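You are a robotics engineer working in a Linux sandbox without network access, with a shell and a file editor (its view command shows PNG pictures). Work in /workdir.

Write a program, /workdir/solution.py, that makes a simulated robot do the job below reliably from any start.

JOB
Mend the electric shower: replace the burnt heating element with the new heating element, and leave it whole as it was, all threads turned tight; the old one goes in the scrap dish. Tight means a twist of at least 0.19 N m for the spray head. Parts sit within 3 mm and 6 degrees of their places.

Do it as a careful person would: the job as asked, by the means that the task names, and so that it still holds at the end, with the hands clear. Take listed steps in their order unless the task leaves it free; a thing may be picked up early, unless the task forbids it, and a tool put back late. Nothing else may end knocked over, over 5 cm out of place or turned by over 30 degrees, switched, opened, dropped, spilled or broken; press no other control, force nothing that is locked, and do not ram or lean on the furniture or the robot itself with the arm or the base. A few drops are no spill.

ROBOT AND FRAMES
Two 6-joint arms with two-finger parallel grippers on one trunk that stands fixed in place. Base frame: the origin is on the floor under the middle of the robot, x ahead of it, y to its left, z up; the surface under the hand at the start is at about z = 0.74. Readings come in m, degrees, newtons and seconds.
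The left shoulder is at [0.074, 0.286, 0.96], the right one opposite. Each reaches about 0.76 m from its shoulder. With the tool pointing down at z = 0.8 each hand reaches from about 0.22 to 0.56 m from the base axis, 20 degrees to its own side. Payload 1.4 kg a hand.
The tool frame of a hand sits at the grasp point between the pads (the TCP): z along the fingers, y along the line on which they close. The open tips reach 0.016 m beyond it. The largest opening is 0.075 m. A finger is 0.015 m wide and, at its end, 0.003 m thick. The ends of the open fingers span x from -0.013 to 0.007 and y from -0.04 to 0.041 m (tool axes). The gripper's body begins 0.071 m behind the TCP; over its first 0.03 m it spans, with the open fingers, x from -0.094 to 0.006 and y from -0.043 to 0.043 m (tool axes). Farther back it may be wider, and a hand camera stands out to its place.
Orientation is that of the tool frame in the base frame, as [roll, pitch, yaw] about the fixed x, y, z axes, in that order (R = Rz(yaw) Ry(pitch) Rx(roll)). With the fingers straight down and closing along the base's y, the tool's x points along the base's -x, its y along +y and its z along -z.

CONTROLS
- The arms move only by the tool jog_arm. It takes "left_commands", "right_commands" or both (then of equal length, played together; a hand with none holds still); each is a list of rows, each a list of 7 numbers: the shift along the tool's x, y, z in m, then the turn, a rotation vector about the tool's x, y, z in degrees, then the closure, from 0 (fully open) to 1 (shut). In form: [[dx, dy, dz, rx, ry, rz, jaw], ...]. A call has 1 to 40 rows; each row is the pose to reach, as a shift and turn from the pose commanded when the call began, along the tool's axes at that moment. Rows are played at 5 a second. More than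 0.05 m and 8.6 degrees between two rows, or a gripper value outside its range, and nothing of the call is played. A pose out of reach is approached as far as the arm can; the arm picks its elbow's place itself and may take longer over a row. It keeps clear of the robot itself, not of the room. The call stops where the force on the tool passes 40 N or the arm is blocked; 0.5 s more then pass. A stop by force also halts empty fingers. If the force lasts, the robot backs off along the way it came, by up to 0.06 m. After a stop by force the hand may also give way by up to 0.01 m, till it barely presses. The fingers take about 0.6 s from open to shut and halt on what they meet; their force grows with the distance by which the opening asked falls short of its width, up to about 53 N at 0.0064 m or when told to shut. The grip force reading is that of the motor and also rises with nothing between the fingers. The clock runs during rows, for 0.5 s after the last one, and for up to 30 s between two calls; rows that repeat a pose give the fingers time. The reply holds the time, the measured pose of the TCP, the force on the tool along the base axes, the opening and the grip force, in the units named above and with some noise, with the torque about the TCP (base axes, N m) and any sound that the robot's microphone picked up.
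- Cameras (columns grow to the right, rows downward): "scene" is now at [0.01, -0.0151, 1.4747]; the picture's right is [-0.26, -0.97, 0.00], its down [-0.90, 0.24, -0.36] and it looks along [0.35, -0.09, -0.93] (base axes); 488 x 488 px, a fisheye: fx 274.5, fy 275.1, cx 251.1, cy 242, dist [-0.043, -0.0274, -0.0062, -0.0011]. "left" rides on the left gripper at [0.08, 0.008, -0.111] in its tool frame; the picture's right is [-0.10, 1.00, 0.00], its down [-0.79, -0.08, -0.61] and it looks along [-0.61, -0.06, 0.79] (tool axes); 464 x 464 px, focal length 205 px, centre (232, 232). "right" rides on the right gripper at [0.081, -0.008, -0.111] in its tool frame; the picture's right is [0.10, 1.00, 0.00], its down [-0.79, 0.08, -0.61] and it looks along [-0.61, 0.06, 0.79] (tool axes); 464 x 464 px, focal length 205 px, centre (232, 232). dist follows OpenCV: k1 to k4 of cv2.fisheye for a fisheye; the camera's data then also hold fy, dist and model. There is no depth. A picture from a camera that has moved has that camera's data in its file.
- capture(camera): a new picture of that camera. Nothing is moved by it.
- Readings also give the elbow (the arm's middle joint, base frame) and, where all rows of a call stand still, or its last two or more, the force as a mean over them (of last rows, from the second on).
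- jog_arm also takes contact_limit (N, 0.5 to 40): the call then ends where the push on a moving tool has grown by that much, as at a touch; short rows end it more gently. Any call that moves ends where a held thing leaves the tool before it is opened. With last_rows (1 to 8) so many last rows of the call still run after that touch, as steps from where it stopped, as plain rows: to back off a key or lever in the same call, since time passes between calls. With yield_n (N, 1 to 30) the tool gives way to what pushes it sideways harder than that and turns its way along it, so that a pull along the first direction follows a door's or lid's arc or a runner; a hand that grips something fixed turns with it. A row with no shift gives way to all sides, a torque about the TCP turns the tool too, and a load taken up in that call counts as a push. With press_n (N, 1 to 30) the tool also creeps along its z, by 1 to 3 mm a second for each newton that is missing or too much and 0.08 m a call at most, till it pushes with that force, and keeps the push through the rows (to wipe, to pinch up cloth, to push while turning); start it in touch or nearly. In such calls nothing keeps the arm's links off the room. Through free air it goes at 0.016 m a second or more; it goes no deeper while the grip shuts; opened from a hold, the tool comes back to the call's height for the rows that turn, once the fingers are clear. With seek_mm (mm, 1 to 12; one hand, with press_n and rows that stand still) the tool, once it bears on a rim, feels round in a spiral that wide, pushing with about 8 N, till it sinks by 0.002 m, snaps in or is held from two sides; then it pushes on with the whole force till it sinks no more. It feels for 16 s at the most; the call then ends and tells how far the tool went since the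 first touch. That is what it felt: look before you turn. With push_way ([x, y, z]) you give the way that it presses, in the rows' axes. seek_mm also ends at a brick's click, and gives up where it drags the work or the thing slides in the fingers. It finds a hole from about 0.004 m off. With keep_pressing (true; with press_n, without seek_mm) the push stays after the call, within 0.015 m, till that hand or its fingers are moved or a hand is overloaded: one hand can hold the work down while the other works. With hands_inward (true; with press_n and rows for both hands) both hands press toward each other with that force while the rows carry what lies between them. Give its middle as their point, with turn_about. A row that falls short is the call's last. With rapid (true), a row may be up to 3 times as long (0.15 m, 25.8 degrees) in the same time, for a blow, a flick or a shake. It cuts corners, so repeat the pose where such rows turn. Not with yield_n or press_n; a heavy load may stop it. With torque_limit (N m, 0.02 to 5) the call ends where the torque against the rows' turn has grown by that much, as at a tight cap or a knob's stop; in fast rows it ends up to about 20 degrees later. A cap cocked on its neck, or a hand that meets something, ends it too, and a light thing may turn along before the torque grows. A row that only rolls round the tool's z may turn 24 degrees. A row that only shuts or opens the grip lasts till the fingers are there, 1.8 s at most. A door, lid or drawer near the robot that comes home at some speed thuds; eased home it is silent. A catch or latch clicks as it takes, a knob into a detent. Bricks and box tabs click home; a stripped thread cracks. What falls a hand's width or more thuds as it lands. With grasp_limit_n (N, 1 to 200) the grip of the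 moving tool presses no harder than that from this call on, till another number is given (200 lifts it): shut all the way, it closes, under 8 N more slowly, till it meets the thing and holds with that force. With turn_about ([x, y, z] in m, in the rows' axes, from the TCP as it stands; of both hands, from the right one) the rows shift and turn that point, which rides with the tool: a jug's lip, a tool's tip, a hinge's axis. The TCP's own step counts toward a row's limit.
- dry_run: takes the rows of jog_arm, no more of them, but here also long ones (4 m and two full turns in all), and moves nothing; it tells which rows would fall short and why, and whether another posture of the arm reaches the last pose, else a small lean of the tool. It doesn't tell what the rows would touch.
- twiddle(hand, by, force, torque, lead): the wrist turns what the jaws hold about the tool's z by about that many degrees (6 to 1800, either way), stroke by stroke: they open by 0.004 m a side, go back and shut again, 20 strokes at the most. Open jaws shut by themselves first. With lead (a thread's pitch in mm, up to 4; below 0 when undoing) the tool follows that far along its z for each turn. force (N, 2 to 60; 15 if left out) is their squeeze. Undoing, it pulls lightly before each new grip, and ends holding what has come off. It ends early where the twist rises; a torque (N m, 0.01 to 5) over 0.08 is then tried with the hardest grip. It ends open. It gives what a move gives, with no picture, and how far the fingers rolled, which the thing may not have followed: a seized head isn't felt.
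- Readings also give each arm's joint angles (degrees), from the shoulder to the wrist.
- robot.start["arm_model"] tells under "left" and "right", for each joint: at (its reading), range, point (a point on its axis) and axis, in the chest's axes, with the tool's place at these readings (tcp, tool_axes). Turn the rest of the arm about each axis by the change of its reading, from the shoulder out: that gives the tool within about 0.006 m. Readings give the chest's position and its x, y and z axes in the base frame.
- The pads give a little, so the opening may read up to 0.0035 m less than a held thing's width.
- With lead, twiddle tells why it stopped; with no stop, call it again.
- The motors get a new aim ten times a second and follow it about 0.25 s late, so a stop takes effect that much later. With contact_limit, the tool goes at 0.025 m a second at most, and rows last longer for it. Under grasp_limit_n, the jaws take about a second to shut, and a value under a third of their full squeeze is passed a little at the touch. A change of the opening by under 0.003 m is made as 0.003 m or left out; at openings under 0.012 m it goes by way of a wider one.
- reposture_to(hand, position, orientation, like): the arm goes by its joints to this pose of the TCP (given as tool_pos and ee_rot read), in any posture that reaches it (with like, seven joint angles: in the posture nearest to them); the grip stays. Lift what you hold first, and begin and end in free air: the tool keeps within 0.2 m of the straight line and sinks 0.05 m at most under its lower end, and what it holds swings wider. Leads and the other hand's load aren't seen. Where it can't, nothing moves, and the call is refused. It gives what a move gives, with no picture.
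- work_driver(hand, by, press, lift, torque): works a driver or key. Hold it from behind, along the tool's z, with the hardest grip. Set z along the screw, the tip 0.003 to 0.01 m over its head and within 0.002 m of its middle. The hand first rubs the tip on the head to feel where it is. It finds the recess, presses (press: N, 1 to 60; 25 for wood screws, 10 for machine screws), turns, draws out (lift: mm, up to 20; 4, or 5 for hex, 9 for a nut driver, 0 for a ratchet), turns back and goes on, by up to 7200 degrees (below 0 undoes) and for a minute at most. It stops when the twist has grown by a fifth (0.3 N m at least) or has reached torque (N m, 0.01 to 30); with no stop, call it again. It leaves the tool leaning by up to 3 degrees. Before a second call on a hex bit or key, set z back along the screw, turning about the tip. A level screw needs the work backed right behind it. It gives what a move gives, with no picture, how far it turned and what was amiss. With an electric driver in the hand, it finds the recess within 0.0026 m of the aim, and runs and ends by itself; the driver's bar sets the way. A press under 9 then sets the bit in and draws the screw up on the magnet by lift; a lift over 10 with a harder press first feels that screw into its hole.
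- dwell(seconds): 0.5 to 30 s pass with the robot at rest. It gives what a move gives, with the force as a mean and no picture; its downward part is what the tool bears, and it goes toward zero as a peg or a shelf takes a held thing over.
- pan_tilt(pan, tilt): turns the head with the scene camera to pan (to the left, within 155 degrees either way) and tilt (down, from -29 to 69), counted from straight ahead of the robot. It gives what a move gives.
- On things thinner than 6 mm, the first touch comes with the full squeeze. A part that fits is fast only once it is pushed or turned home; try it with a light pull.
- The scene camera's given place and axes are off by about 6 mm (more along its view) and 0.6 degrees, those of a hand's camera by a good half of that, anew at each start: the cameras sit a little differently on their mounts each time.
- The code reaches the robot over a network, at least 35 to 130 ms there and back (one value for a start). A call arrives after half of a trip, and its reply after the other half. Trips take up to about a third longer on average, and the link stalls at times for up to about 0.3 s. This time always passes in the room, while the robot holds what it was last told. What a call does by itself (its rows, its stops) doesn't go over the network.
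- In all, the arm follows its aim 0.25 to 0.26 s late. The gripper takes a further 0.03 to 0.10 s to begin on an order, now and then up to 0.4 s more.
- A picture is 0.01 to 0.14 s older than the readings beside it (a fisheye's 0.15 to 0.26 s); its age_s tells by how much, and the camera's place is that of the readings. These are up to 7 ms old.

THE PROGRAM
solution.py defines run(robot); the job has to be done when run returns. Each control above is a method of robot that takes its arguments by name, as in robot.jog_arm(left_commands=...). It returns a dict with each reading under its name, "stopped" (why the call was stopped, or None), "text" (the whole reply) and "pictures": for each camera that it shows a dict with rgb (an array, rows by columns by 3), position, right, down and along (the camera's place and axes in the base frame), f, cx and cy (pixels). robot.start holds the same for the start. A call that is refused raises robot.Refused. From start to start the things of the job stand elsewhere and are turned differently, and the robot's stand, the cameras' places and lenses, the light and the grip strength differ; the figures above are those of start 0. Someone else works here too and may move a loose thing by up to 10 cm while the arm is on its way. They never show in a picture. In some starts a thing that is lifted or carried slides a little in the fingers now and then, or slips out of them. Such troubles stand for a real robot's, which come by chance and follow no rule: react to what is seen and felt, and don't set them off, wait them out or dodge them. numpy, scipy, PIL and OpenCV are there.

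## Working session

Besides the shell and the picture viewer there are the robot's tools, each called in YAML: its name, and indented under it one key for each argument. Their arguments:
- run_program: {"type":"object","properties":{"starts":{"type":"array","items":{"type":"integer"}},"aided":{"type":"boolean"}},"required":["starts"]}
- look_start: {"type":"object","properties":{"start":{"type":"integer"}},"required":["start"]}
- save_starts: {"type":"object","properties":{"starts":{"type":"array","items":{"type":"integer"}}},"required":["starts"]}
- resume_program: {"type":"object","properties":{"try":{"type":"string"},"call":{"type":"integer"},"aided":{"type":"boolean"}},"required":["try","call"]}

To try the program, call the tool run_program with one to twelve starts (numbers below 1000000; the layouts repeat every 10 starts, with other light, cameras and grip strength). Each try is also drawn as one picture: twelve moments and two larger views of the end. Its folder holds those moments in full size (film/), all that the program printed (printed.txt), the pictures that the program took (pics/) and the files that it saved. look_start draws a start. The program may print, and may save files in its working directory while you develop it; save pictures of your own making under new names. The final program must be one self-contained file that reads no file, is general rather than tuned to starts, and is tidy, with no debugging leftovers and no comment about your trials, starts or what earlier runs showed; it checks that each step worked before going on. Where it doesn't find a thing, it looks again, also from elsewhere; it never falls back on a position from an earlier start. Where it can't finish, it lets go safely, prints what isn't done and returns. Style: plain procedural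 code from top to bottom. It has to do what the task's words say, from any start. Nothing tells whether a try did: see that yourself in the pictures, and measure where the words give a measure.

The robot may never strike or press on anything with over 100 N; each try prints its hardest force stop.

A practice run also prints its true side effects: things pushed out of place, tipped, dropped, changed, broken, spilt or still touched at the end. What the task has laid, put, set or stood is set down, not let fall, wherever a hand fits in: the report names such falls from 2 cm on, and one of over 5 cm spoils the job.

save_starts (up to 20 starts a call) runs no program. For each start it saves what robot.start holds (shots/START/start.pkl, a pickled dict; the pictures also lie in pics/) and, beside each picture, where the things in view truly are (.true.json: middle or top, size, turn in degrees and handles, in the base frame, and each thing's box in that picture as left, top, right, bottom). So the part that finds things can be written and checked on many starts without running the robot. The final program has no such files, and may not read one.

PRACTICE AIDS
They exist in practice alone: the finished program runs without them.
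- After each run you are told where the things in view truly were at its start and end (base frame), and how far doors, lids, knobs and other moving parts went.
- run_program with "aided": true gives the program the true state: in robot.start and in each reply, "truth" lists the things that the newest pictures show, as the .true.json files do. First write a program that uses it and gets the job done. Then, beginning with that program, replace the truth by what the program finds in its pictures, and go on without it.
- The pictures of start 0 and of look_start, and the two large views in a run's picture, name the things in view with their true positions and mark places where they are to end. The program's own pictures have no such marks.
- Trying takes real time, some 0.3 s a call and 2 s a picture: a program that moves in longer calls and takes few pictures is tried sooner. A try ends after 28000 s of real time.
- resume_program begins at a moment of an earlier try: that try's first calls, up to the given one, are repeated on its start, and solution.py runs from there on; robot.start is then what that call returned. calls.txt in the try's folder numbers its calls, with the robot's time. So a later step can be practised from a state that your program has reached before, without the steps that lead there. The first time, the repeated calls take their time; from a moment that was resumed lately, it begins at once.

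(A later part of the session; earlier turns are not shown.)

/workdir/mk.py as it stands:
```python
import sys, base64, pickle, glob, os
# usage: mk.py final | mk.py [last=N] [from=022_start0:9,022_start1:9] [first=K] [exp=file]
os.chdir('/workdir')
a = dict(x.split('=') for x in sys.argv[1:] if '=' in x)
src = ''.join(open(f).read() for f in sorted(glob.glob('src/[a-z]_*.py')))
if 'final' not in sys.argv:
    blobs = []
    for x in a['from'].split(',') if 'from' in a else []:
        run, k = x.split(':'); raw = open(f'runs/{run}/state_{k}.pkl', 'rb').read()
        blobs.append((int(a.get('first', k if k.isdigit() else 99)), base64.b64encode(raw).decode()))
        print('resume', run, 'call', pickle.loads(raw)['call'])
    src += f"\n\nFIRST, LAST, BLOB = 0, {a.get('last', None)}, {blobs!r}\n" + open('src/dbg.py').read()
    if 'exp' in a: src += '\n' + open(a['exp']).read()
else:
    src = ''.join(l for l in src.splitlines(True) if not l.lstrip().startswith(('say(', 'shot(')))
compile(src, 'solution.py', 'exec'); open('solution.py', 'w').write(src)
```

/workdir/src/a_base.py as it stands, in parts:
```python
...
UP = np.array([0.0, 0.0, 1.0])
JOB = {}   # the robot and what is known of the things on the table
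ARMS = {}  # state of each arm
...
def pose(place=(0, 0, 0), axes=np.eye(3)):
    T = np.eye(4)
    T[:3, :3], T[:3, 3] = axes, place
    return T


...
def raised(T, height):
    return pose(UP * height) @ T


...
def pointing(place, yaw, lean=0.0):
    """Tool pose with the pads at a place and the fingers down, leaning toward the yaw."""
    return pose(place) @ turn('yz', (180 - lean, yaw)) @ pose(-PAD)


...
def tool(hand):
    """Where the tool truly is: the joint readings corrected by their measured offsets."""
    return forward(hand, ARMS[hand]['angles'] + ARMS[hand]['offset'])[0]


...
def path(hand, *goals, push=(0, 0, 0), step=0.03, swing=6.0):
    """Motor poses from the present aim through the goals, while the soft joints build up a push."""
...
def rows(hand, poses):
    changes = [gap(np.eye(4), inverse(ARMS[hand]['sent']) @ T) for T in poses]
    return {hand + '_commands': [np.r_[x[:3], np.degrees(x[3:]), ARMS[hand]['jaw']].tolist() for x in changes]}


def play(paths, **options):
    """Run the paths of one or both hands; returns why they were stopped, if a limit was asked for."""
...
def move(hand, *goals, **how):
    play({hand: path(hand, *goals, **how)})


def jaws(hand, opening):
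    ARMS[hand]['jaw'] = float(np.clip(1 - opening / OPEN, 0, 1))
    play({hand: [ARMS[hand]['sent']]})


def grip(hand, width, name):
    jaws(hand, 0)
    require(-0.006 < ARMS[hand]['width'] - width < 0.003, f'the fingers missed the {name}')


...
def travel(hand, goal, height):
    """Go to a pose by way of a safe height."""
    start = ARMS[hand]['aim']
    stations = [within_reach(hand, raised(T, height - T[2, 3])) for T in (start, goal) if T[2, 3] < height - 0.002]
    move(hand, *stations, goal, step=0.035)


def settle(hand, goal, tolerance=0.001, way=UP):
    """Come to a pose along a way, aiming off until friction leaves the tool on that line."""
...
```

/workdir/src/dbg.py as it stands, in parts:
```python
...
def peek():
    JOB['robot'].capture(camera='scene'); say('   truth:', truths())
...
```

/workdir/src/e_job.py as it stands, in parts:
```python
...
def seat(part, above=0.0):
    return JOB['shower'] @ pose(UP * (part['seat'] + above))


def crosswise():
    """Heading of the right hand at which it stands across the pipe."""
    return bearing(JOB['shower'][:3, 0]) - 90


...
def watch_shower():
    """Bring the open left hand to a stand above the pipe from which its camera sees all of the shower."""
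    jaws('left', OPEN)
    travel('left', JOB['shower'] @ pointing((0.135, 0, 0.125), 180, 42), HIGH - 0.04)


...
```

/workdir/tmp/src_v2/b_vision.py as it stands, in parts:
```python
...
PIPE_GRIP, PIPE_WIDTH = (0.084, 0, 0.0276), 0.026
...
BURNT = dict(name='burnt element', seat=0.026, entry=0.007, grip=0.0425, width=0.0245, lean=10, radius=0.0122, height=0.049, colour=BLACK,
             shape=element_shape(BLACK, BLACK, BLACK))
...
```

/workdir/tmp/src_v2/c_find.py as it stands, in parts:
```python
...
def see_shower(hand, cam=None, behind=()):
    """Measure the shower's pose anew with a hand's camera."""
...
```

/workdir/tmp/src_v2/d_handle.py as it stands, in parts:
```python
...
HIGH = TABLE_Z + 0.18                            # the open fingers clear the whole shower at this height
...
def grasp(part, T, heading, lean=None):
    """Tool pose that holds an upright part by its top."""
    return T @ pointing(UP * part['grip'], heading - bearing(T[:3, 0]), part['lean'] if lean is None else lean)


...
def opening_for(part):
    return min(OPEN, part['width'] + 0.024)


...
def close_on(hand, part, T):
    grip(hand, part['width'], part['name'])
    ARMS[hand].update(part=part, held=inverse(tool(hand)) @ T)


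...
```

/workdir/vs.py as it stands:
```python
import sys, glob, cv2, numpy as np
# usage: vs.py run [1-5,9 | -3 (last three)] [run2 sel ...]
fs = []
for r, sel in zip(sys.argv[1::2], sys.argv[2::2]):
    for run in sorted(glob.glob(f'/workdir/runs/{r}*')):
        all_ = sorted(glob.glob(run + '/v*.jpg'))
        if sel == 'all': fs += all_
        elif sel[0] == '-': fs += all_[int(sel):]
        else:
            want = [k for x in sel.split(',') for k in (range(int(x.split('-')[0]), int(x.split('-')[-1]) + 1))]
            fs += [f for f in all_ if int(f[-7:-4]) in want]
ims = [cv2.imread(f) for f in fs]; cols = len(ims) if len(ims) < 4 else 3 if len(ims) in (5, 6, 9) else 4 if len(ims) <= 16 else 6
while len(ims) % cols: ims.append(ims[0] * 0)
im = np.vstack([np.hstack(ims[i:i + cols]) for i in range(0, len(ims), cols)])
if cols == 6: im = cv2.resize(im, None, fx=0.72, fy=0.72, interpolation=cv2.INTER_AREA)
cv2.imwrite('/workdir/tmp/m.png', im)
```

```bash
cd /workdir; for s in 3 4 7 1; do echo "--- $s"; grep -E "pull_out [lr] |pull_out/(move|play)|TROUBLE|close_on/grip" runs/032_start$s/log.txt | grep -E "pull_out|TROUBLE|grip_seated" | sed -E 's/take_off_chamber\///; s/ T\[[^]]*\]//; s/\]\[[^]]*\]/]/; s/the commanded.*//' | awk '/ r n|TROUB/ || /passed/' | cut -c1-170 | head -34; done
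```

```text
--- 3
  #118 t196 pull_out r n3 p[387.3 -43.5 816.6] lag[ -9.3  -8.1 -18.8] F[-0.7, 0.6, -6.2] w0.049 
  #120 t198 pull_out r n2 p[387.9 -44.6 817.3] lag[-12.  -12.3 -26.3] F[-4.2, -1.6, -8.0] w0.049 
  #122 t199 pull_out r n2 p[387.6 -44.2 818.5] lag[-15.6 -14.8 -33.4] F[3.6, 3.3, -11.3] w0.049 
  #124 t200 pull_out r n2 p[387.8 -45.  820.5] lag[-18.5 -18.5 -39.8] F[2.8, 3.9, -12.5] w0.049 
  #126 t201 pull_out r n2 p[388.6 -46.3 821.6] lag[-20.7 -22.6 -47.2] F[-0.9, 0.6, -13.4] w0.049 
  #128 t202 pull_out r n2 p[388.8 -46.7 822.7] lag[-23.3 -25.6 -54.8] F[-0.6, 1.6, -15.5] w0.049 
  #130 t203 pull_out r n2 p[389.5 -46.3 825.1] lag[-25.2 -27.8 -61.2] F[-1.3, -0.4, -16.5] w0.049 
  #132 t204 pull_out r n2 p[391.  -46.9 829.6] lag[-26.3 -30.8 -65.5] F[2.1, 5.0, -19.4] w0.049 
  #134 t206 pull_out r n2 p[414.  -16.5 902.1] lag[-5.6 -2.7 -2. ] F[-1.3, -0.5, -0.9] w0.049 heard: pop
  #135 t209 pull_out r n14 p[385.3 -43.6 900.3] lag[-1.2  0.8  0.1] F[-1.3, -1.3, -0.1] w0.049 
  #161 t239 pull_out r n3 p[378.9 -40.3 819.8] lag[ -9.   -7.1 -17.5] F[-2.8, -1.5, -5.0] w0.0236 
  #163 t240 pull_out r n2 p[380.1 -41.7 821.4] lag[-11.2 -11.4 -23.9] F[0.7, 1.5, -6.6] w0.0236 
  #165 t241 pull_out r n2 p[380.7 -42.3 822.5] lag[-13.8 -14.9 -30.9] F[-2.8, -0.5, -8.6] w0.0236 
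  #167 t242 pull_out r n2 p[381.  -42.1 824.3] lag[-16.6 -17.4 -37.3] F[-0.3, 1.4, -12.0] w0.0236 
  #169 t243 pull_out r n2 p[382.  -42.2 826.4] lag[-18.5 -20.1 -43.5] F[0.1, 3.4, -12.2] w0.0236 
  #171 t244 pull_out r n2 p[381.9 -41.5 829. ] lag[-21.4 -21.9 -49.3] F[-0.6, 0.8, -14.6] w0.0236 
  #173 t246 pull_out r n2 p[382.6 -41.3 831.6] lag[-23.4 -24.1 -55.2] F[2.3, 4.6, -18.0] w0.0243 
  #175 t247 pull_out r n2 p[383.6 -40.  837.3] lag[-24.9 -25.1 -58.2] F[3.2, 5.9, -18.0] w0.0247 
  #177 t248 pull_out r n2 p[382.7 -37.  841.8] lag[-28.2 -24.2 -62.4] F[1.4, 4.7, -19.1] w0.0251 
  #179 t249 pull_out r n2 p[383.6 -26.  859.8] lag[-29.5 -15.3 -53.3] F[-2.0, 0.5, -4.3] w0.011 
  #180 t250 pull_out r n14 p[409.9 -14.  905.6] lag[31.7 27.6 33.5] F[0.5, 0.0, -0.3] w0.0 stopped in row 1 (right hand): the held thing left the tool; 
TROUBLE pull out the burnt element a move was stopped: stopped in row 1 (right hand): the held thing left the tool; 
  #204 t276 pull_out r n3 p[379.6 -48.8 818.4] lag[ -8.   -6.7 -16.6] F[-0.6, 0.8, -4.9] w0.0236 
  #206 t277 pull_out r n2 p[380.9 -49.3 819.5] lag[-10.   -9.9 -23.2] F[0.5, 2.0, -8.1] w0.0236 
  #208 t278 pull_out r n2 p[380.5 -48.9 820. ] lag[-13.6 -12.2 -30.5] F[-0.7, 1.2, -9.5] w0.0236 
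  #210 t279 pull_out r n2 p[381.4 -48.9 822.1] lag[-15.8 -14.7 -36.4] F[-1.4, 0.1, -11.0] w0.0236 
  #212 t280 pull_out r n2 p[382.2 -49.  826.1] lag[-17.9 -17.3 -40.4] F[3.1, 3.5, -13.7] w0.0236 
  #214 t281 pull_out r n2 p[382.6 -49.1 827.5] lag[-20.4 -19.7 -47.2] F[-1.4, 1.2, -15.4] w0.0236 
  #216 t282 pull_out r n2 p[382.9 -49.3 829.9] lag[-22.7 -22.2 -53.1] F[-3.9, 1.2, -16.0] w0.0243 
  #218 t284 pull_out r n2 p[382.9 -48.  833.5] lag[-25.3 -23.  -57.8] F[-0.5, 4.1, -18.4] w0.0243 
  #220 t285 pull_out r n2 p[381.9 -45.5 837. ] lag[-28.7 -22.6 -62.8] F[-4.2, 0.5, -19.1] w0.0247 
  #222 t286 pull_out r n2 p[380.2 -39.9 844. ] lag[-32.7 -18.9 -64.3] F[-2.8, 3.4, -18.3] w0.0258 
  #224 t288 pull_out r n2 p[406.3 -21.  906.9] lag[ -8.7  -1.8 -10. ] F[0.0, -0.3, 0.5] w0.0 stopped in row 2 (right hand): the held thing left the tool; 
TROUBLE pull out the burnt element a move was stopped: stopped in row 2 (right hand): the held thing left the tool; 
--- 4
  #118 t197 pull_out r n3 p[388.2 -34.5 818.5] lag[ -8.9  -8.  -18.5] F[-0.6, -0.2, -4.0] w0.049 
  #120 t198 pull_out r n2 p[389.  -34.9 819.3] lag[-11.4 -11.4 -26. ] F[-1.6, 0.9, -6.7] w0.049 
  #122 t199 pull_out r n2 p[388.7 -35.1 820. ] lag[-14.9 -14.6 -33.7] F[0.4, 1.8, -8.9] w0.049 
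  #124 t200 pull_out r n2 p[388.9 -36.2 822. ] lag[-17.7 -18.5 -40.3] F[-3.3, -0.4, -11.2] w0.049 
  #126 t201 pull_out r n2 p[391.  -36.9 824. ] lag[-18.4 -21.9 -47. ] F[-2.5, -0.3, -11.8] w0.049 
  #128 t202 pull_out r n2 p[391.  -37.  826.3] lag[-21.1 -24.6 -53.5] F[0.7, 3.0, -14.9] w0.049 
  #130 t204 pull_out r n2 p[391.7 -36.8 828.2] lag[-23.  -26.8 -60.5] F[0.5, 1.7, -15.6] w0.0491 
  #132 t205 pull_out r n2 p[410.8  -7.8 897.2] lag[-6.3 -0.2 -0.5] F[-2.6, -3.0, -0.6] w0.0488 heard: pop
  #133 t208 pull_out r n13 p[386.3 -34.5 894.3] lag[-1.   1.   0.2] F[-3.6, -2.3, -2.4] w0.0488 
  #157 t236 pull_out r n3 p[385.8 -31.9 821.3] lag[ -9.2  -6.4 -17.4] F[-0.7, 0.6, -5.9] w0.0236 
  #159 t237 pull_out r n2 p[386.1 -31.9 821.7] lag[-12.2  -9.3 -25.3] F[0.8, 1.8, -4.9] w0.0236 
  #161 t238 pull_out r n2 p[386.2 -32.1 824. ] lag[-15.2 -12.4 -31.4] F[2.6, 4.2, -9.3] w0.0236 
  #163 t239 pull_out r n2 p[387.3 -32.5 826.4] lag[-17.1 -15.5 -37.5] F[0.7, 2.3, -9.7] w0.0236 
  #165 t240 pull_out r n2 p[387.8 -32.1 828.1] lag[-19.5 -17.6 -44.4] F[-4.6, -0.8, -12.4] w0.0236 
  #167 t242 pull_out r n2 p[388.  -31.8 831.5] lag[-22.  -19.8 -49.8] F[-3.9, 1.0, -12.8] w0.0242 
  #169 t243 pull_out r n2 p[389.5 -31.7 835.2] lag[-23.1 -22.1 -55. ] F[-1.0, 1.1, -15.0] w0.0243 
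  #171 t244 pull_out r n2 p[389.6 -30.3 837.8] lag[-25.4 -22.9 -61.3] F[-2.3, 2.4, -16.5] w0.0246 
  #173 t245 pull_out r n2 p[390.  -27.8 843.6] lag[-27.3 -22.5 -64.6] F[0.8, 3.0, -18.1] w0.0248 
  #175 t246 pull_out r n2 p[414.4  -1.3 919.6] lag[-5.   2.   2.3] F[0.6, 0.9, -0.4] w0.0 stopped in row 2 (right hand): the held thing left the tool; 
TROUBLE pull out the burnt element a move was stopped: stopped in row 2 (right hand): the held thing left the tool; 
  #197 t270 pull_out r n3 p[390.7 -29.4 822.1] lag[ -8.9  -8.3 -17.6] F[1.8, 1.6, -3.2] w0.0236 
  #199 t271 pull_out r n2 p[391.  -29.5 822.2] lag[-11.8 -11.4 -26. ] F[-1.0, -1.2, -6.6] w0.0236 
  #201 t272 pull_out r n2 p[391.6 -29.6 824. ] lag[-14.4 -14.3 -32.8] F[-0.3, 2.7, -8.4] w0.0236 
  #203 t273 pull_out r n2 p[391.8 -29.9 824.9] lag[-17.1 -17.4 -40.7] F[-1.7, 1.1, -10.4] w0.0236 
  #205 t274 pull_out r n2 p[392.1 -29.4 827.8] lag[-19.7 -19.5 -46.7] F[-3.1, 0.4, -11.8] w0.0236 
  #207 t275 pull_out r n2 p[392.5 -28.6 830.7] lag[-22.  -21.2 -52.8] F[-0.1, 2.5, -13.5] w0.0239 
  #209 t276 pull_out r n2 p[393.1 -27.7 835.6] lag[-23.9 -22.6 -57. ] F[-3.0, 1.3, -16.4] w0.0243 
  #211 t277 pull_out r n2 p[392.3 -24.6 840.2] lag[-27.1 -21.8 -61.6] F[-1.4, 3.0, -16.1] w0.0245 
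  #213 t278 pull_out r n2 p[391.2 -15.9 850.7] lag[-30.4 -15.2 -60.4] F[2.3, 6.7, -16.8] w0.0255 
  #215 t280 pull_out r n2 p[423.3   2.8 923.3] lag[-0.4  1.5  2.8] F[-0.1, 1.2, -0.2] w0.0 stopped in row 2 (right hand): the held thing left the tool; 
TROUBLE pull out the burnt element a move was stopped: stopped in row 2 (right hand): the held thing left the tool; 
  #237 t303 pull_out r n3 p[390.7 -25.8 821.1] lag[ -9.2  -8.1 -19.1] F[1.3, 1.7, -4.2] w0.0236 
  #239 t304 pull_out r n2 p[391.6 -27.  821.2] lag[-11.6 -12.2 -27.6] F[-3.3, -0.8, -7.9] w0.0236 
  #241 t305 pull_out r n2 p[391.1 -26.  822.7] lag[-15.2 -14.  -34.8] F[-1.8, -0.2, -8.4] w0.0236 
--- 7
TROUBLE take off the spray head a move was stopped: stopped in row 5 (right hand): the held thing left the tool; 
  #150 t238 pull_out r n3 p[393.2 -33.  822.6] lag[ -9.9  -6.6 -19.7] F[-0.5, 1.0, -2.9] w0.049 
  #152 t239 pull_out r n2 p[393.1 -32.9 823. ] lag[-14.4 -10.1 -28.3] F[-2.4, -0.2, -7.4] w0.049 
  #154 t240 pull_out r n2 p[393.8 -33.7 823.7] lag[-18.  -14.4 -36.7] F[0.1, 1.3, -9.1] w0.049 
  #156 t241 pull_out r n2 p[394.4 -33.8 824.8] lag[-21.5 -17.8 -44.9] F[-3.7, -0.8, -11.7] w0.049 
  #158 t242 pull_out r n2 p[394.  -34.3 826.3] lag[-25.9 -21.5 -52.9] F[-2.6, -0.2, -12.6] w0.049 
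  #160 t243 pull_out r n2 p[395.  -34.5 828.8] lag[-28.7 -24.8 -60. ] F[-1.2, 0.6, -15.1] w0.049 
  #162 t244 pull_out r n2 p[408.8 -11.3 882.5] lag[-18.5  -4.6 -16.2] F[-1.2, -1.1, -0.2] w0.049 heard: pop
  #163 t247 pull_out r n11 p[391.8 -35.  880.1] lag[ 1.4  1.8 -0.2] F[0.1, 1.1, -0.6] w0.049 
  #188 t275 pull_out r n3 p[385.8 -24.6 822.1] lag[ -6.4  -3.3 -16.9] F[-0.6, -0.1, -5.6] w0.0234 
  #190 t276 pull_out r n2 p[386.1 -24.3 823.2] lag[ -9.3  -5.8 -24.1] F[1.1, 2.5, -5.8] w0.0234 
  #192 t277 pull_out r n2 p[386.8 -26.4 824. ] lag[-11.7 -10.7 -31.8] F[3.6, 4.6, -9.7] w0.0234 
  #194 t278 pull_out r n2 p[385.9 -26.4 824.7] lag[-15.6 -13.3 -39.7] F[-1.2, 2.1, -9.3] w0.0237 
  #196 t279 pull_out r n2 p[387.2 -26.6 828.3] lag[-17.1 -16.  -44.8] F[-1.2, 2.0, -12.7] w0.0237 
  #198 t280 pull_out r n2 p[387.7 -25.8 831.7] lag[-19.3 -17.6 -50.2] F[-1.6, 0.7, -14.0] w0.0237 
  #200 t281 pull_out r n2 p[387.2 -23.3 836.6] lag[-22.3 -17.4 -54.2] F[-6.6, -0.9, -14.8] w0.0243 
  #202 t282 pull_out r n2 p[384.9 -16.4 846.4] lag[-27.  -12.6 -53.4] F[-1.1, 3.9, -14.7] w0.025 
  #204 t284 pull_out r n2 p[410.2  -3.1 905.6] lag[-3.9 -1.4 -3.3] F[0.1, 0.5, -0.7] w0.0 stopped in row 2 (right hand): the held thing left the tool; 
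TROUBLE pull out the burnt element a move was stopped: stopped in row 2 (right hand): the held thing left the tool; 
  #227 t308 pull_out r n3 p[386.  -29.1 820.2] lag[ -8.6  -6.4 -17.1] F[-0.1, 1.7, -3.5] w0.0237 
  #229 t309 pull_out r n2 p[386.9 -29.7 820.9] lag[-11.  -10.  -24.8] F[-1.4, -0.1, -7.4] w0.0237 
  #231 t310 pull_out r n2 p[387.3 -29.5 822.1] lag[-13.7 -12.6 -32.1] F[1.2, 3.3, -9.0] w0.0237 
  #233 t311 pull_out r n2 p[387.3 -28.9 824.3] lag[-16.7 -14.7 -38.5] F[3.2, 5.1, -12.4] w0.0237 
  #235 t312 pull_out r n2 p[386.9 -28.6 825.6] lag[-19.9 -17.  -46. ] F[-1.1, 3.2, -11.4] w0.0237 
  #237 t313 pull_out r n2 p[387.8 -27.2 830.3] lag[-21.7 -18.1 -50.1] F[2.4, 5.0, -14.8] w0.024 
  #239 t314 pull_out r n2 p[388.5 -26.5 832.9] lag[-23.6 -19.8 -56.5] F[-0.7, 1.8, -16.0] w0.0243 
  #241 t315 pull_out r n2 p[387.8 -23.7 838.3] lag[-26.7 -19.2 -60.2] F[-1.6, 2.6, -15.3] w0.025 
  #243 t316 pull_out r n2 p[398.5 -12.9 884.5] lag[-18.3 -10.5 -23.1] F[-3.8, -1.7, 0.3] w0.0234 
  #244 t319 pull_out r n13 p[390.2 -19.2 886.8] lag[ 5.1 12.   5.8] F[1.3, 3.0, 1.3] w0.0234 
TROUBLE fit the new element the right hand does not see the shower where it was
TROUBLE fit the new element the right hand does not see the shower where it was
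TROUBLE fit the new element the right hand does not see the shower where it was
--- 1
  #117 t194 pull_out r n3 p[395.8 -28.3 822.6] lag[ -6.6  -9.8 -18.3] F[-3.8, -2.6, -6.2] w0.049 
  #119 t196 pull_out r n2 p[395.6 -28.2 823.3] lag[-10.1 -12.8 -26.1] F[-1.9, 0.7, -8.0] w0.049 
  #121 t197 pull_out r n2 p[395.2 -27.2 824.1] lag[-13.6 -14.8 -34. ] F[-3.0, -0.1, -11.4] w0.049 
  #123 t198 pull_out r n2 p[395.8 -28.8 824.9] lag[-15.9 -19.3 -42. ] F[0.0, 1.5, -11.1] w0.049 
  #125 t199 pull_out r n2 p[396.3 -28.9 827.4] lag[-18.3 -22.1 -48.4] F[-1.2, 1.2, -14.7] w0.049 
  #127 t200 pull_out r n2 p[397.2 -29.3 828.5] lag[-20.  -25.1 -56.3] F[0.0, 1.1, -14.8] w0.049 
  #129 t201 pull_out r n2 p[397.4 -29.6 830.6] lag[-22.3 -28.  -63.4] F[-0.7, 1.9, -17.0] w0.0492 
  #131 t202 pull_out r n2 p[397.9 -29.2 833.3] lag[-24.2 -30.  -69.9] F[-0.5, 1.3, -18.6] w0.0492 
  #133 t203 pull_out r n2 p[398.8 -29.1 837.6] lag[-25.5 -32.1 -75. ] F[-1.8, 0.2, -19.4] w0.0497 
  #135 t204 pull_out l n2 p[373.7  50.8 761.5] lag[ 95.9 -74.7  70.5] F[-0.6, -1.3, 0.5] w0.0264 heard: pop stops so far: 1, the hardest at 46 N stopped in row 2 (left ha
  #135 t204 pull_out r n2 p[416.  -16.9 861.6] lag[-10.3 -22.1 -60.5] F[-0.1, -1.2, 0.9] w0.0492 heard: pop stops so far: 1, the hardest at 46 N stopped in row 2 (left ha
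TROUBLE take off the heating chamber a move was stopped: stopped in row 2 (left hand): the force on the tool passed its limit at 46 N (the readings are from after the sto
  #160 t230 pull_out r n3 p[400.8 -26.3 835.9] lag[-21.2 -10.1 -25.4] F[-1.0, -0.4, -0.5] w0.048 stops so far: 1, the hardest at 46 N
  #162 t231 pull_out r n2 p[401.1 -25.6 843.4] lag[-25.2 -12.9 -27.7] F[-0.4, 0.0, -0.8] w0.048 stops so far: 1, the hardest at 46 N
  #164 t232 pull_out r n2 p[402.2 -22.2 850.7] lag[-28.3 -12.9 -30.4] F[-0.6, 0.1, -0.3] w0.048 stops so far: 1, the hardest at 46 N
  #166 t234 pull_out r n2 p[403.3 -19.4 858.6] lag[-31.2 -13.3 -32.6] F[-0.6, -0.4, -0.6] w0.048 stops so far: 1, the hardest at 46 N
  #168 t235 pull_out r n2 p[404.2 -19.1 867.5] lag[-34.  -16.1 -34.1] F[0.9, 1.4, -1.5] w0.048 stops so far: 1, the hardest at 46 N
  #170 t236 pull_out r n2 p[404.6 -17.9 872.4] lag[-37.2 -17.8 -39.7] F[-2.8, -1.4, -1.0] w0.048 stops so far: 1, the hardest at 46 N
  #172 t237 pull_out r n2 p[405.8 -15.8 882.5] lag[-39.4 -18.4 -40.4] F[-0.7, 1.2, -1.1] w0.048 stops so far: 1, the hardest at 46 N
  #174 t238 pull_out r n2 p[429.4  -0.7 905.3] lag[-19.   -5.9 -28.5] F[-0.2, -0.5, -0.7] w0.048 stops so far: 1, the hardest at 46 N
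  #175 t241 pull_out r n13 p[397.4 -31.3 898.4] lag[-11.1  -4.3 -15.3] F[0.5, 1.6, -0.4] w0.048 stops so far: 1, the hardest at 46 N
  #202 t272 pull_out r n3 p[384.9 -29.2 826.9] lag[-27.3 -16.2 -34.2] F[-1.3, 0.5, -5.1] w0.0235 stops so far: 1, the hardest at 46 N
  #204 t273 pull_out r n2 p[385.8 -28.7 827.7] lag[-30.7 -19.2 -43. ] F[-2.0, 0.1, -6.9] w0.0235 stops so far: 1, the hardest at 46 N
  #206 t274 pull_out r n2 p[385.6 -28.5 828.5] lag[-35.  -22.3 -51.9] F[-3.5, -1.9, -10.5] w0.0235 stops so far: 1, the hardest at 46 N
  #208 t275 pull_out r n2 p[387.5 -28.1 831.4] lag[-37.  -25.1 -59. ] F[-0.8, 1.9, -9.9] w0.0235 stops so far: 1, the hardest at 46 N
  #210 t276 pull_out r n2 p[414.3  -5.7 884.3] lag[-14.   -5.8 -16.2] F[-0.1, 0.3, -0.2] w0.0235 heard: pop stops so far: 1, the hardest at 46 N
  #211 t278 pull_out r n9 p[385.6 -27.8 878.8] lag[-13.6  -4.2 -14.3] F[1.6, 0.8, 0.2] w0.0235 stops so far: 1, the hardest at 46 N
TROUBLE fit the new element the fingers missed the new element
TROUBLE fit the new element the fingers missed the new element
TROUBLE fit the new element the fingers missed the new element
```

```bash
cd /workdir && cat > tmp/x2.py <<'EOF'
def hold_pipe2(x, depth):
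    watch_shower()
    goal = see_shower('left') @ pointing((x, 0, 0.0276), 180, 50) @ pose((0.004, 0, depth))
    jaws('left', 0.055)
    move('left', settle('left', raised(goal, 0.012), 0.0015) @ goal)
    grip('left', PIPE_WIDTH, 'pipe')
def pull2(part, deeper, H, share):
    jaws('right', opening_for(part))
    travel('right', raised(grasp(part, seat(part), crosswise()), 0.04), HIGH - 0.02)
    see_shower('right')
    goal = grasp(part, seat(part), crosswise())
    move('right', settle('right', raised(goal, 0.008)) @ raised(goal, -deeper), step=0.01)
    close_on('right', part, seat(part))
    JOB['robot'].capture(camera='right')
    out = JOB['shower'][:3, 0]
    for force in range(8, 56, 4):
        before, pushing = tool('right')[2, 3], ARMS['left']['push']
        paths = {'right': path('right', ARMS['right']['aim'], push=force * (UP - H * out)), 'left': path('left', ARMS['left']['aim'], push=force * (-share * UP + H * out))}
        if 'short' in JOB['robot'].dry_run(**rows('left', paths['left']))['text']:
            ARMS['left']['push'] = pushing
            del paths['left']
        play(paths)
        if 'pop' in JOB['reply']['text']: break
        peek()
    free = raised(ARMS['right']['aim'], 0.06)
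    play({'right': path('right', free), 'left': path('left', raised(ARMS['left']['aim'], 0.008))})
    peek()
def experiment():
    hold_pipe2(0.070, 0.012)
    pull2(BURNT, 0.012, 0.3, 0.7)
EOF
python3 mk.py from=032_start3:7,032_start4:7,032_start7:7 first=99 exp=tmp/x2.py
```

```text
resume 032_start3 call 142
resume 032_start4 call 140
resume 032_start7 call 170
```

resume_program:
  try: "032_start3"
  call: 142
  aided: true

```text
start 3: the program ran to its end; ended at 247 s after 35 calls; force stops 0; side effects: wj shower is still touched; wj element old is still touched; picture: runs/033_start3/film.png
truly, at the start (base frame, m): electric shower middle [0.504, -0.083, 0.77], turned -94.0 degrees; new heating element middle [0.464, -0.263, 0.771], turned -89.0 degrees; spray head middle [0.503, -0.101, 0.822], turned -94.0 degrees; scrap dish top [0.486, 0.239, 0.744], turned -64.0 degrees; card holder middle [0.464, -0.263, 0.747], turned -89.0 degrees; scrap dish middle [0.486, 0.239, 0.752], turned -64.0 degrees
truly, at the end (base frame, m): electric shower middle [0.372, -0.027, 0.77], turned -66.0 degrees; new heating element middle [0.464, -0.263, 0.771], turned -89.0 degrees; heating chamber middle [0.273, -0.116, 0.768], turned -47.0 degrees; spray head middle [0.278, -0.255, 0.776], turned -3.0 degrees; burnt heating element middle [0.383, -0.046, 0.848], turned -68.0 degrees; scrap dish top [0.486, 0.239, 0.744], turned -64.0 degrees; scrap dish middle [0.486, 0.239, 0.752], turned -64.0 degrees; card holder middle [0.464, -0.263, 0.747], turned -89.0 degrees; leaflet middle [0.833, -0.1, 0.873], turned -91.0 degrees
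truly, parts that move: kitchen light switch slides from 0 (shut) to 4 (open) mm: -0 at the start, -0 to -0 on the way, -0 at the end
```

```bash
cd /workdir && cat > pl.sh <<'EOF'
#!/bin/bash
grep -E "pull2 |pull_out |truth|dry row|grip/jaws|Error" runs/$1*/log.txt | grep -v "dry every" | sed -E 's/experiment\///; s/\| (baffle|spray|scrap|card|new h|leaf)[^|]*//g; s/#[0-9]+ t[0-9]+//; s/the commanded.*//' | cut -c1-${2:-175}
EOF
chmod +x pl.sh; ./pl.sh 033
```

```text
   hold_pipe2/grip/jaws l n1 p[352.   27.7 751.6] lag[ 1.  -0.3  4. ][-0.3 -0.1  0.2] F[-1.3, 1.0, 2.0] T[0.0, 0.02, 0.03] w0.0255 
   pull2 r n3 p[380.2 -39.  809.2] lag[0.8 1.5 4.6][ 0.  -0.2  0.2] F[0.0, -0.5, 0.9] T[-0.03, 0.03, 0.02] w0.049 
   close_on/grip/jaws r n1 p[380.6 -39.  808.2] lag[1.2 1.5 3.6][ 0.2 -0.3  0.2] F[0.5, 1.0, 1.8] T[0.07, -0.07, 0.03] w0.0239 
   pull2 l n3 p[352.7  29.4 749.8] lag[ 31.  -28.5  32.5][-6.8 -7.4 -1.1] F[1.4, -1.0, 5.2] T[-0.05, 0.07, -0.01] w0.0255 
   pull2 r n3 p[382.1 -40.9 810. ] lag[ -8.4   4.1 -13.1][0.4 1.9 0.5] F[0.5, 1.5, -3.9] T[-0.05, -0.14, 0.01] w0.0239 
   truth: electric  [0.375, -0.027, 0.77] y-67.0 t0 [0.74, 0.801] | heating c [0.273, -0.116, 0.768] y-47.0 t0 [0.74, 0.796] | burnt hea [0.382, -0.044, 0.791] y-68.0 t0 [0.76
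   pull2 l n2 p[351.6  29.7 748.3] lag[ 45.9 -43.9  43.6][-10.3 -10.6  -1.5] F[1.1, -2.2, 8.6] T[-0.1, -0.03, 0.01] w0.0255 
   pull2 r n2 p[381.5 -42.8 810.2] lag[-14.3   4.8 -22.3][0.1 3.3 0.9] F[-2.2, 2.0, -6.9] T[-0.09, -0.13, -0.04] w0.0236 
   truth: electric  [0.375, -0.029, 0.77] y-67.0 t1 [0.739, 0.802] | heating c [0.273, -0.116, 0.768] y-47.0 t0 [0.74, 0.796] | burnt hea [0.382, -0.045, 0.791] y-67.0 t1 [0.7
   pull2 l n2 p[350.8  30.3 747. ] lag[ 61.8 -59.4  53.2][-13.6 -13.9  -2. ] F[1.2, -2.1, 10.7] T[-0.13, -0.13, -0.01] w0.0255 
   pull2 r n2 p[382.1 -43.3 811. ] lag[-18.8   7.1 -31. ][0.1 4.2 1. ] F[-1.6, 4.4, -11.4] T[-0.22, -0.07, 0.02] w0.0239 
   truth: electric  [0.375, -0.03, 0.77] y-67.0 t1 [0.738, 0.803] | heating c [0.273, -0.116, 0.768] y-47.0 t0 [0.74, 0.796] | burnt hea [0.382, -0.046, 0.791] y-67.0 t1 [0.76
   pull2 l n2 p[349.7  31.8 745.3] lag[ 78.  -74.2  60.5][-16.9 -17.2  -2.8] F[1.1, -5.0, 12.6] T[-0.17, -0.06, 0.06] w0.0255 
   pull2 r n2 p[382.3 -44.7 811.7] lag[-23.4   8.7 -40. ][0.1 5.8 1.3] F[-3.9, 4.2, -14.8] T[-0.48, -0.29, -0.02] w0.0239 
   truth: electric  [0.375, -0.03, 0.771] y-67.0 t2 [0.738, 0.804] | heating c [0.273, -0.116, 0.768] y-47.0 t0 [0.74, 0.796] | burnt hea [0.382, -0.046, 0.792] y-67.0 t1 [0.7
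   pull2 l n2 p[349.6  31.2 744.8] lag[ 95.6 -91.3  67.1][-20.2 -20.7  -3.1] F[0.4, -4.6, 17.2] T[-0.35, -0.25, 0.09] w0.0255 
   pull2 r n2 p[382.4 -45.7 813.6] lag[-27.9  10.8 -47.8][-0.1  6.7  1.7] F[-2.8, 4.9, -17.7] T[-0.38, -0.11, -0.05] w0.0239 
   truth: electric  [0.375, -0.032, 0.772] y-66.0 t2 [0.738, 0.806] | heating c [0.273, -0.116, 0.768] y-47.0 t0 [0.74, 0.796] | burnt hea [0.382, -0.047, 0.793] y-67.0 t2 [0.
   pull2 l n2 p[349.8  31.8 743.2] lag[ 114.  -107.3   70.6][-23.5 -23.8  -2.7] F[1.2, -6.4, 19.1] T[-0.2, -0.06, 0.14] w0.0255 heard: pop
   pull2 r n2 p[415.9 -55.2 871.9] lag[1.2 4.7 0.7][ 1.6 -0.2 -0.4] F[-1.2, -0.7, -1.0] T[0.06, 0.02, 0.02] w0.0239 heard: pop
   pull2 l n12 p[348.9  27.5 751.2] lag[-2.3 -0.4 -4.8][0.  0.5 0.3] F[0.6, -0.8, 0.0] T[0.06, 0.03, 0.01] w0.0255 
   pull2 r n12 p[381.  -40.6 866.1] lag[1.9 0.1 1.1][-0.1 -0.4 -0.1] F[-1.2, -1.2, -1.3] T[-0.01, 0.01, -0.02] w0.0239 
   truth: electric  [0.372, -0.027, 0.77] y-66.0 t1 [0.739, 0.802] | heating c [0.273, -0.116, 0.768] y-47.0 t0 [0.74, 0.796] | burnt hea [0.383, -0.046, 0.848] y-68.0 t1 [0.8
```

```bash
cd /workdir && sed -i 's/    pull2(BURNT, 0.012, 0.3, 0.7)/    pull2(JOB["fitted"][-1], 0.012 if JOB["fitted"][-1] is BURNT else 0.008, 0.3, 0.7)/' tmp/x2.py && python3 mk.py from=032_start1:6,032_start4:7,032_start7:7 first=99 exp=tmp/x2.py
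```

```text
resume 032_start1 call 108
resume 032_start4 call 140
resume 032_start7 call 170
```

resume_program:
  try: "032_start4"
  call: 140
  aided: true

```text
start 4: the program ran to its end; ended at 244 s after 34 calls; force stops 0; side effects: wj shower is still touched; wj element old is still touched; picture: runs/034_start4/film.png
truly, at the start (base frame, m): electric shower middle [0.518, -0.066, 0.77], turned -108.0 degrees; new heating element middle [0.417, -0.336, 0.752], turned 77.0 degrees; spray head middle [0.513, -0.083, 0.822], turned -108.0 degrees; scrap dish top [0.476, 0.182, 0.744], turned -101.0 degrees; card holder middle [0.51, -0.271, 0.747], turned -104.0 degrees; scrap dish middle [0.476, 0.182, 0.752], turned -101.0 degrees
truly, at the end (base frame, m): electric shower middle [0.38, -0.01, 0.773], turned -68.0 degrees; new heating element middle [0.417, -0.336, 0.752], turned 77.0 degrees; heating chamber middle [0.27, -0.109, 0.768], turned -42.0 degrees; spray head middle [0.281, -0.251, 0.776], turned -1.0 degrees; burnt heating element middle [0.392, -0.041, 0.849], turned -72.0 degrees; scrap dish middle [0.476, 0.182, 0.752], turned -101.0 degrees; card holder middle [0.51, -0.271, 0.747], turned -104.0 degrees; leaflet middle [0.817, -0.104, 0.873], turned -92.0 degrees
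```

resume_program:
  try: "032_start7"
  call: 170
  aided: true

```text
start 7: the program ran to its end; ended at 288 s after 40 calls; force stops 0; side effects: wj shower is still touched; wj element old is still touched; picture: runs/035_start7/film.png
truly, at the start (base frame, m): electric shower middle [0.508, -0.085, 0.77], turned -103.0 degrees; new heating element middle [0.488, -0.265, 0.771], turned -115.0 degrees; spray head middle [0.505, -0.102, 0.822], turned -103.0 degrees; scrap dish top [0.482, 0.206, 0.744], turned -78.0 degrees; card holder middle [0.488, -0.265, 0.747], turned -115.0 degrees; scrap dish middle [0.482, 0.206, 0.752], turned -78.0 degrees
truly, at the end (base frame, m): electric shower middle [0.374, -0.009, 0.77], turned -62.0 degrees; new heating element middle [0.488, -0.265, 0.771], turned -115.0 degrees; heating chamber middle [0.268, -0.105, 0.768], turned -47.0 degrees; spray head middle [0.281, -0.244, 0.776], turned -1.0 degrees; burnt heating element middle [0.389, -0.031, 0.851], turned -62.0 degrees; scrap dish top [0.482, 0.206, 0.744], turned -78.0 degrees; scrap dish middle [0.482, 0.206, 0.752], turned -78.0 degrees; card holder middle [0.488, -0.265, 0.747], turned -115.0 degrees; leaflet middle [0.823, 0.066, 0.873], turned -87.0 degrees
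truly, parts that move: kitchen light switch slides from 0 (shut) to 4 (open) mm: -0 at the start, -0 to -0 on the way, -0 at the end
```

resume_program:
  try: "032_start1"
  call: 108
  aided: true

```text
start 1: the program ran to its end; ended at 214 s after 35 calls; force stops 0; side effects: wj shower is still touched; wj chamber is still touched; picture: runs/036_start1/film.png
truly, at the start (base frame, m): electric shower middle [0.499, -0.131, 0.77], turned -97.0 degrees; new heating element middle [0.526, -0.285, 0.752], turned -91.0 degrees; spray head middle [0.497, -0.148, 0.822], turned -97.0 degrees; scrap dish top [0.508, 0.172, 0.744], turned -88.0 degrees; card holder middle [0.457, -0.311, 0.747], turned -88.0 degrees; scrap dish middle [0.508, 0.172, 0.752], turned -88.0 degrees
truly, at the end (base frame, m): electric shower middle [0.392, -0.021, 0.771], turned -73.0 degrees; new heating element middle [0.526, -0.285, 0.752], turned -91.0 degrees; heating chamber middle [0.402, -0.043, 0.85], turned -73.0 degrees; spray head middle [0.293, -0.243, 0.776], turned -1.0 degrees; burnt heating element middle [0.398, -0.037, 0.791], turned -73.0 degrees; scrap dish middle [0.508, 0.172, 0.752], turned -88.0 degrees; card holder middle [0.457, -0.311, 0.747], turned -88.0 degrees; leaflet middle [0.805, -0.145, 0.873], turned -96.0 degrees
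truly, parts that move: kitchen light switch slides from 0 (shut) to 4 (open) mm: -0 at the start, -0 to -0 on the way, -0 at the end
```

```bash
cd /workdir && for r in 034 035 036; do echo "-- $r"; ./pl.sh $r 400 | tail -13 | sed -E 's/(truth: [^|]*)\|.*/\1/; s/\]\[[^]]*\]/]/' | cut -c1-150; done
```

```text
-- 034
   pull2 r n2 p[389.5 -34.7 810.8] lag[-21.6   9.3 -33.7] F[-0.7, 6.3, -10.7] T[-0.2, -0.1, 0.08] w0.024 
   truth: electric  [0.384, -0.02, 0.77] y-71.0 t0 [0.74, 0.801] 
   pull2 l n2 p[352.7  26.8 769. ] lag[ 68.  -70.5  65.3] F[2.9, -5.6, 10.9] T[-0.06, 0.04, -0.07] w0.0264 
   pull2 r n2 p[390.1 -35.7 812.1] lag[-26.4  11.2 -42.6] F[-0.6, 7.2, -12.9] T[-0.36, -0.11, 0.01] w0.024 
   truth: electric  [0.385, -0.021, 0.771] y-71.0 t1 [0.739, 0.802] 
   pull2 l n2 p[351.9  26.4 768.6] lag[ 84.5 -86.7  74.1] F[2.1, -8.6, 12.3] T[-0.13, -0.02, -0.05] w0.0264 
   pull2 r n2 p[390.4 -36.5 813. ] lag[-31.1  13.6 -52.1] F[-2.8, 8.1, -15.3] T[-0.41, -0.18, 0.07] w0.024 
   truth: electric  [0.385, -0.021, 0.771] y-71.0 t1 [0.739, 0.803] 
   pull2 l n2 p[348.1  32.3 761.3] lag[ 98.5 -96.8  74.2] F[1.3, -8.6, 15.8] T[-0.1, -0.09, -0.05] w0.0262 heard: pop
   pull2 r n2 p[429.1 -44.  871.8] lag[ 2.8  9.4 -3.7] F[1.9, -0.2, -0.1] T[0.16, 0.03, -0.01] w0.024 heard: pop
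   pull2 l n12 p[352.4  32.4 770.7] lag[ -6.4   8.1 -12.8] F[0.4, -0.6, -0.6] T[0.07, 0.02, -0.02] w0.0262 
   pull2 r n12 p[389.1 -36.9 866.5] lag[ 1.8 -2.1  1.3] F[1.7, 1.9, 0.2] T[-0.05, 0.03, -0.01] w0.024 
   truth: electric  [0.38, -0.01, 0.773] y-68.0 t9 [0.727, 0.819] 
-- 035
   pull2 r n2 p[386.2 -31.  811.5] lag[-23.8   8.5 -36.9] F[-1.0, 5.3, -12.9] T[-0.36, -0.06, 0.0] w0.024 
   truth: electric  [0.376, -0.014, 0.771] y-62.0 t1 [0.739, 0.803] 
   pull2 l n2 p[349.7  45.4 744.1] lag[ 87.2 -65.1  57. ] F[2.3, -4.6, 12.7] T[0.01, -0.11, -0.04] w0.0256 
   pull2 r n2 p[387.8 -32.6 813.6] lag[-28.1   9.6 -45.6] F[1.7, 8.2, -15.1] T[-0.66, -0.18, 0.05] w0.024 
   truth: electric  [0.378, -0.016, 0.773] y-62.0 t2 [0.74, 0.806] 
   pull2 l n2 p[349.7  44.6 743.9] lag[105.8 -82.2  63.9] F[4.1, -7.3, 14.1] T[0.07, -0.18, -0.02] w0.0256 
   pull2 r n2 p[387.7 -34.4 814.6] lag[-33.8  10.8 -55.4] F[-1.9, 9.3, -17.0] T[-0.7, -0.09, 0.06] w0.024 
   truth: electric  [0.377, -0.017, 0.774] y-62.0 t2 [0.739, 0.808] 
   pull2 l n2 p[348.   47.2 741.5] lag[123.1 -96.   66.6] F[1.8, -5.7, 18.4] T[0.02, -0.44, -0.02] w0.0256 heard: pop
   pull2 r n2 p[427.7 -45.3 885.2] lag[0.8 3.1 4.2] F[-1.1, -0.8, -1.6] T[0.06, -0.03, 0.02] w0.024 heard: pop
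   pull2 l n12 p[349.3  45.2 748.9] lag[  3.4  11.1 -10.3] F[0.6, 0.1, -0.6] T[-0.05, -0.11, 0.03] w0.0253 
   pull2 r n12 p[387.2 -30.  867.8] lag[3.4 1.  0.3] F[-1.4, -0.9, -0.5] T[0.02, -0.02, 0.0] w0.024 
   truth: electric  [0.374, -0.009, 0.77] y-62.0 t0 [0.74, 0.801] 
-- 036
   pull2 r n2 p[398.4 -31.5 818. ] lag[-18.4   7.6 -32.2] F[-3.9, 2.5, -12.3] T[-0.32, -0.07, -0.06] w0.049 
   truth: electric  [0.396, -0.024, 0.771] y-73.0 t1 [0.738, 0.803] 
   pull2 l n2 p[376.4  32.6 749.8] lag[ 73.6 -67.8  63.1] F[2.8, -6.8, 12.4] T[0.09, 0.0, 0.05] w0.0254 
   pull2 r n2 p[399.3 -32.3 819.4] lag[-22.4  10.1 -41. ] F[-2.2, 7.1, -13.7] T[-0.46, -0.13, -0.08] w0.049 
   truth: electric  [0.397, -0.025, 0.771] y-73.0 t2 [0.737, 0.804] 
   pull2 l n2 p[376.4  32.2 749.2] lag[ 90.9 -83.6  70.8] F[2.5, -7.1, 14.5] T[-0.04, -0.04, -0.01] w0.0254 
   pull2 r n2 p[399.8 -33.3 820.7] lag[-26.6  12.6 -50.1] F[-1.4, 7.9, -16.3] T[-0.5, -0.1, -0.03] w0.049 
   truth: electric  [0.397, -0.025, 0.771] y-73.0 t2 [0.737, 0.805] 
   pull2 l n2 p[375.9  33.5 748.4] lag[108.2 -97.7  76.5] F[1.3, -5.7, 18.1] T[-0.47, -0.09, 0.04] w0.0254 heard: pop
   pull2 r n2 p[423.7 -42.6 879.8] lag[-7.1  7.  -1.4] F[-1.5, -1.1, -0.9] T[0.1, 0.11, -0.05] w0.049 heard: pop
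   pull2 l n12 p[376.1  30.4 756.4] lag[-3.1  2.3 -4.9] F[0.1, 0.2, 0.8] T[0.06, -0.07, 0.01] w0.0254 
   pull2 r n12 p[396.6 -30.3 871.9] lag[ 2.6 -1.8  1. ] F[-1.4, -1.0, -0.9] T[0.03, -0.02, 0.0] w0.049 
   truth: electric  [0.392, -0.021, 0.771] y-73.0 t1 [0.738, 0.803] 
```

```bash
cd /workdir && for s in 2 5 9; do grep -E "^v" runs/032_start$s/log.txt | tail -7 | cut -c1-130; echo; done; grep -E "^v.*lay/" runs/032_start*/log.txt | cut -c1-130; python3 vs.py 032_start2 -6 032_start5 -6 032_start9 -4
```

```text
v23 scrap/lay/see_loose share 0.35 [495.4  88.1 750.5] yaw-121.7 tilt[29.7 49. ]
v24 scrap/pick_up/locate share 0.33 [353.9 412.5 752.2] yaw-179.8 tilt[-57.3  -0.1]
v25 scrap/pick_up/locate share 0.09 [ 344.9 -573.6  752.5] yaw98.5 tilt[-9.1 56.6]
v26 scrap/pick_up/locate share 0.31 [449.7 414.7 752.1] yaw1.2 tilt[-57.3  -0.8]
v27 scrap/pick_up/locate share 0.34 [372.6 413.6 752. ] yaw0.5 tilt[-57.3  -0.4]
v28 scrap/pick_up/locate share 0.10 [ 347.  -583.3  752.6] yaw99.7 tilt[-9.7 56.5]
v29 scrap/pick_up/locate share 0.33 [427.4 501.7 751.4] yaw-40.9 tilt[ 43.5 -37.3]

v24 scrap/pick_up/locate share 0.38 [350.5 415.9 752. ] yaw-179.0 tilt[-57.3  -0.7]
v25 scrap/pick_up/locate share 0.13 [ 387.5 -573.1  752.4] yaw-84.7 tilt[-6.4 56.9]
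v26 scrap/pick_up/locate share 0.65 [542.4 444.5 751.1] yaw-0.6 tilt[-57.3   0.4]
v27 scrap/pick_up/see_loose share 0.41 [567.2 449.3 751.2] yaw-1.0 tilt[-57.3   0.8]
v28 scrap/pick_up/locate share 0.12 [ 388.7 -533.   752.5] yaw-114.2 tilt[-25.4 -51.4]
v29 scrap/pick_up/locate share 0.38 [424.  417.5 752.4] yaw-179.3 tilt[-57.3  -0.5]
v30 scrap/pick_up/locate share 0.16 [ 457.1 -476.1  752.6] yaw-81.7 tilt[  3.2 -57.2]

v20 pull_out/hold_pipe/see_shower share 0.76 [378.  -30.3 738.8] yaw121.4 tilt[0.2 0. ]
v21 pull_out/grip_seated/see_shower share 0.80 [379.1 -32.3 742.4] yaw120.8 tilt[-0.4 -0.4]
v22 scrap/see_held share 0.97 [510.1 172.3 823.1] yaw136.4 tilt[-21.6 -20.4]
v23 scrap/lay/see_loose share 0.74 [482.3 163.6 759.4] yaw43.2 tilt[42.5 38.4]
v24 fetch/pick_up/locate share 0.43 [ 453.5 -321.7  744.8] yaw-0.0 tilt[-0.4  0.5]
v25 fetch/pick_up/locate share 0.41 [ 453.3 -321.9  745.7] yaw0.1 tilt[-0.7  0. ]
v26 fetch/pick_up/locate share 0.38 [ 454.1 -321.3  746.5] yaw0.1 tilt[-0.1 -0.4]

runs/032_start0/log.txt:v27 scrap/lay/see_loose share 0.51 [470.5 172.5 754.3] yaw49.7 tilt[34.7 45.6]
runs/032_start1/log.txt:v25 scrap/lay/see_loose share 0.81 [472.6 155.7 759.4] yaw53.7 tilt[32.2 47.4]
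runs/032_start2/log.txt:v23 scrap/lay/see_loose share 0.35 [495.4  88.1 750.5] yaw-121.7 tilt[29.7 49. ]
runs/032_start5/log.txt:v23 scrap/lay/see_loose share 0.37 [472.5  97.1 750.8] yaw77.0 tilt[15.1 55.3]
runs/032_start6/log.txt:v22 scrap/lay/see_loose share 0.50 [471.1  39.4 753.2] yaw36.6 tilt[45.5 34.8]
runs/032_start6/log.txt:v26 scrap/lay/see_loose share 0.91 [434.2 299.9 749.5] yaw-178.2 tilt[57.3  1.2]
runs/032_start7/log.txt:v29 scrap/lay/see_loose share 0.51 [475.1 183.9 751.6] yaw6.9 tilt[55.7 13.4]
runs/032_start8/log.txt:v23 scrap/lay/see_loose share 0.88 [445.  164.3 760.1] yaw52.3 tilt[38.2 42.7]
runs/032_start9/log.txt:v23 scrap/lay/see_loose share 0.74 [482.3 163.6 759.4] yaw43.2 tilt[42.5 38.4]
```

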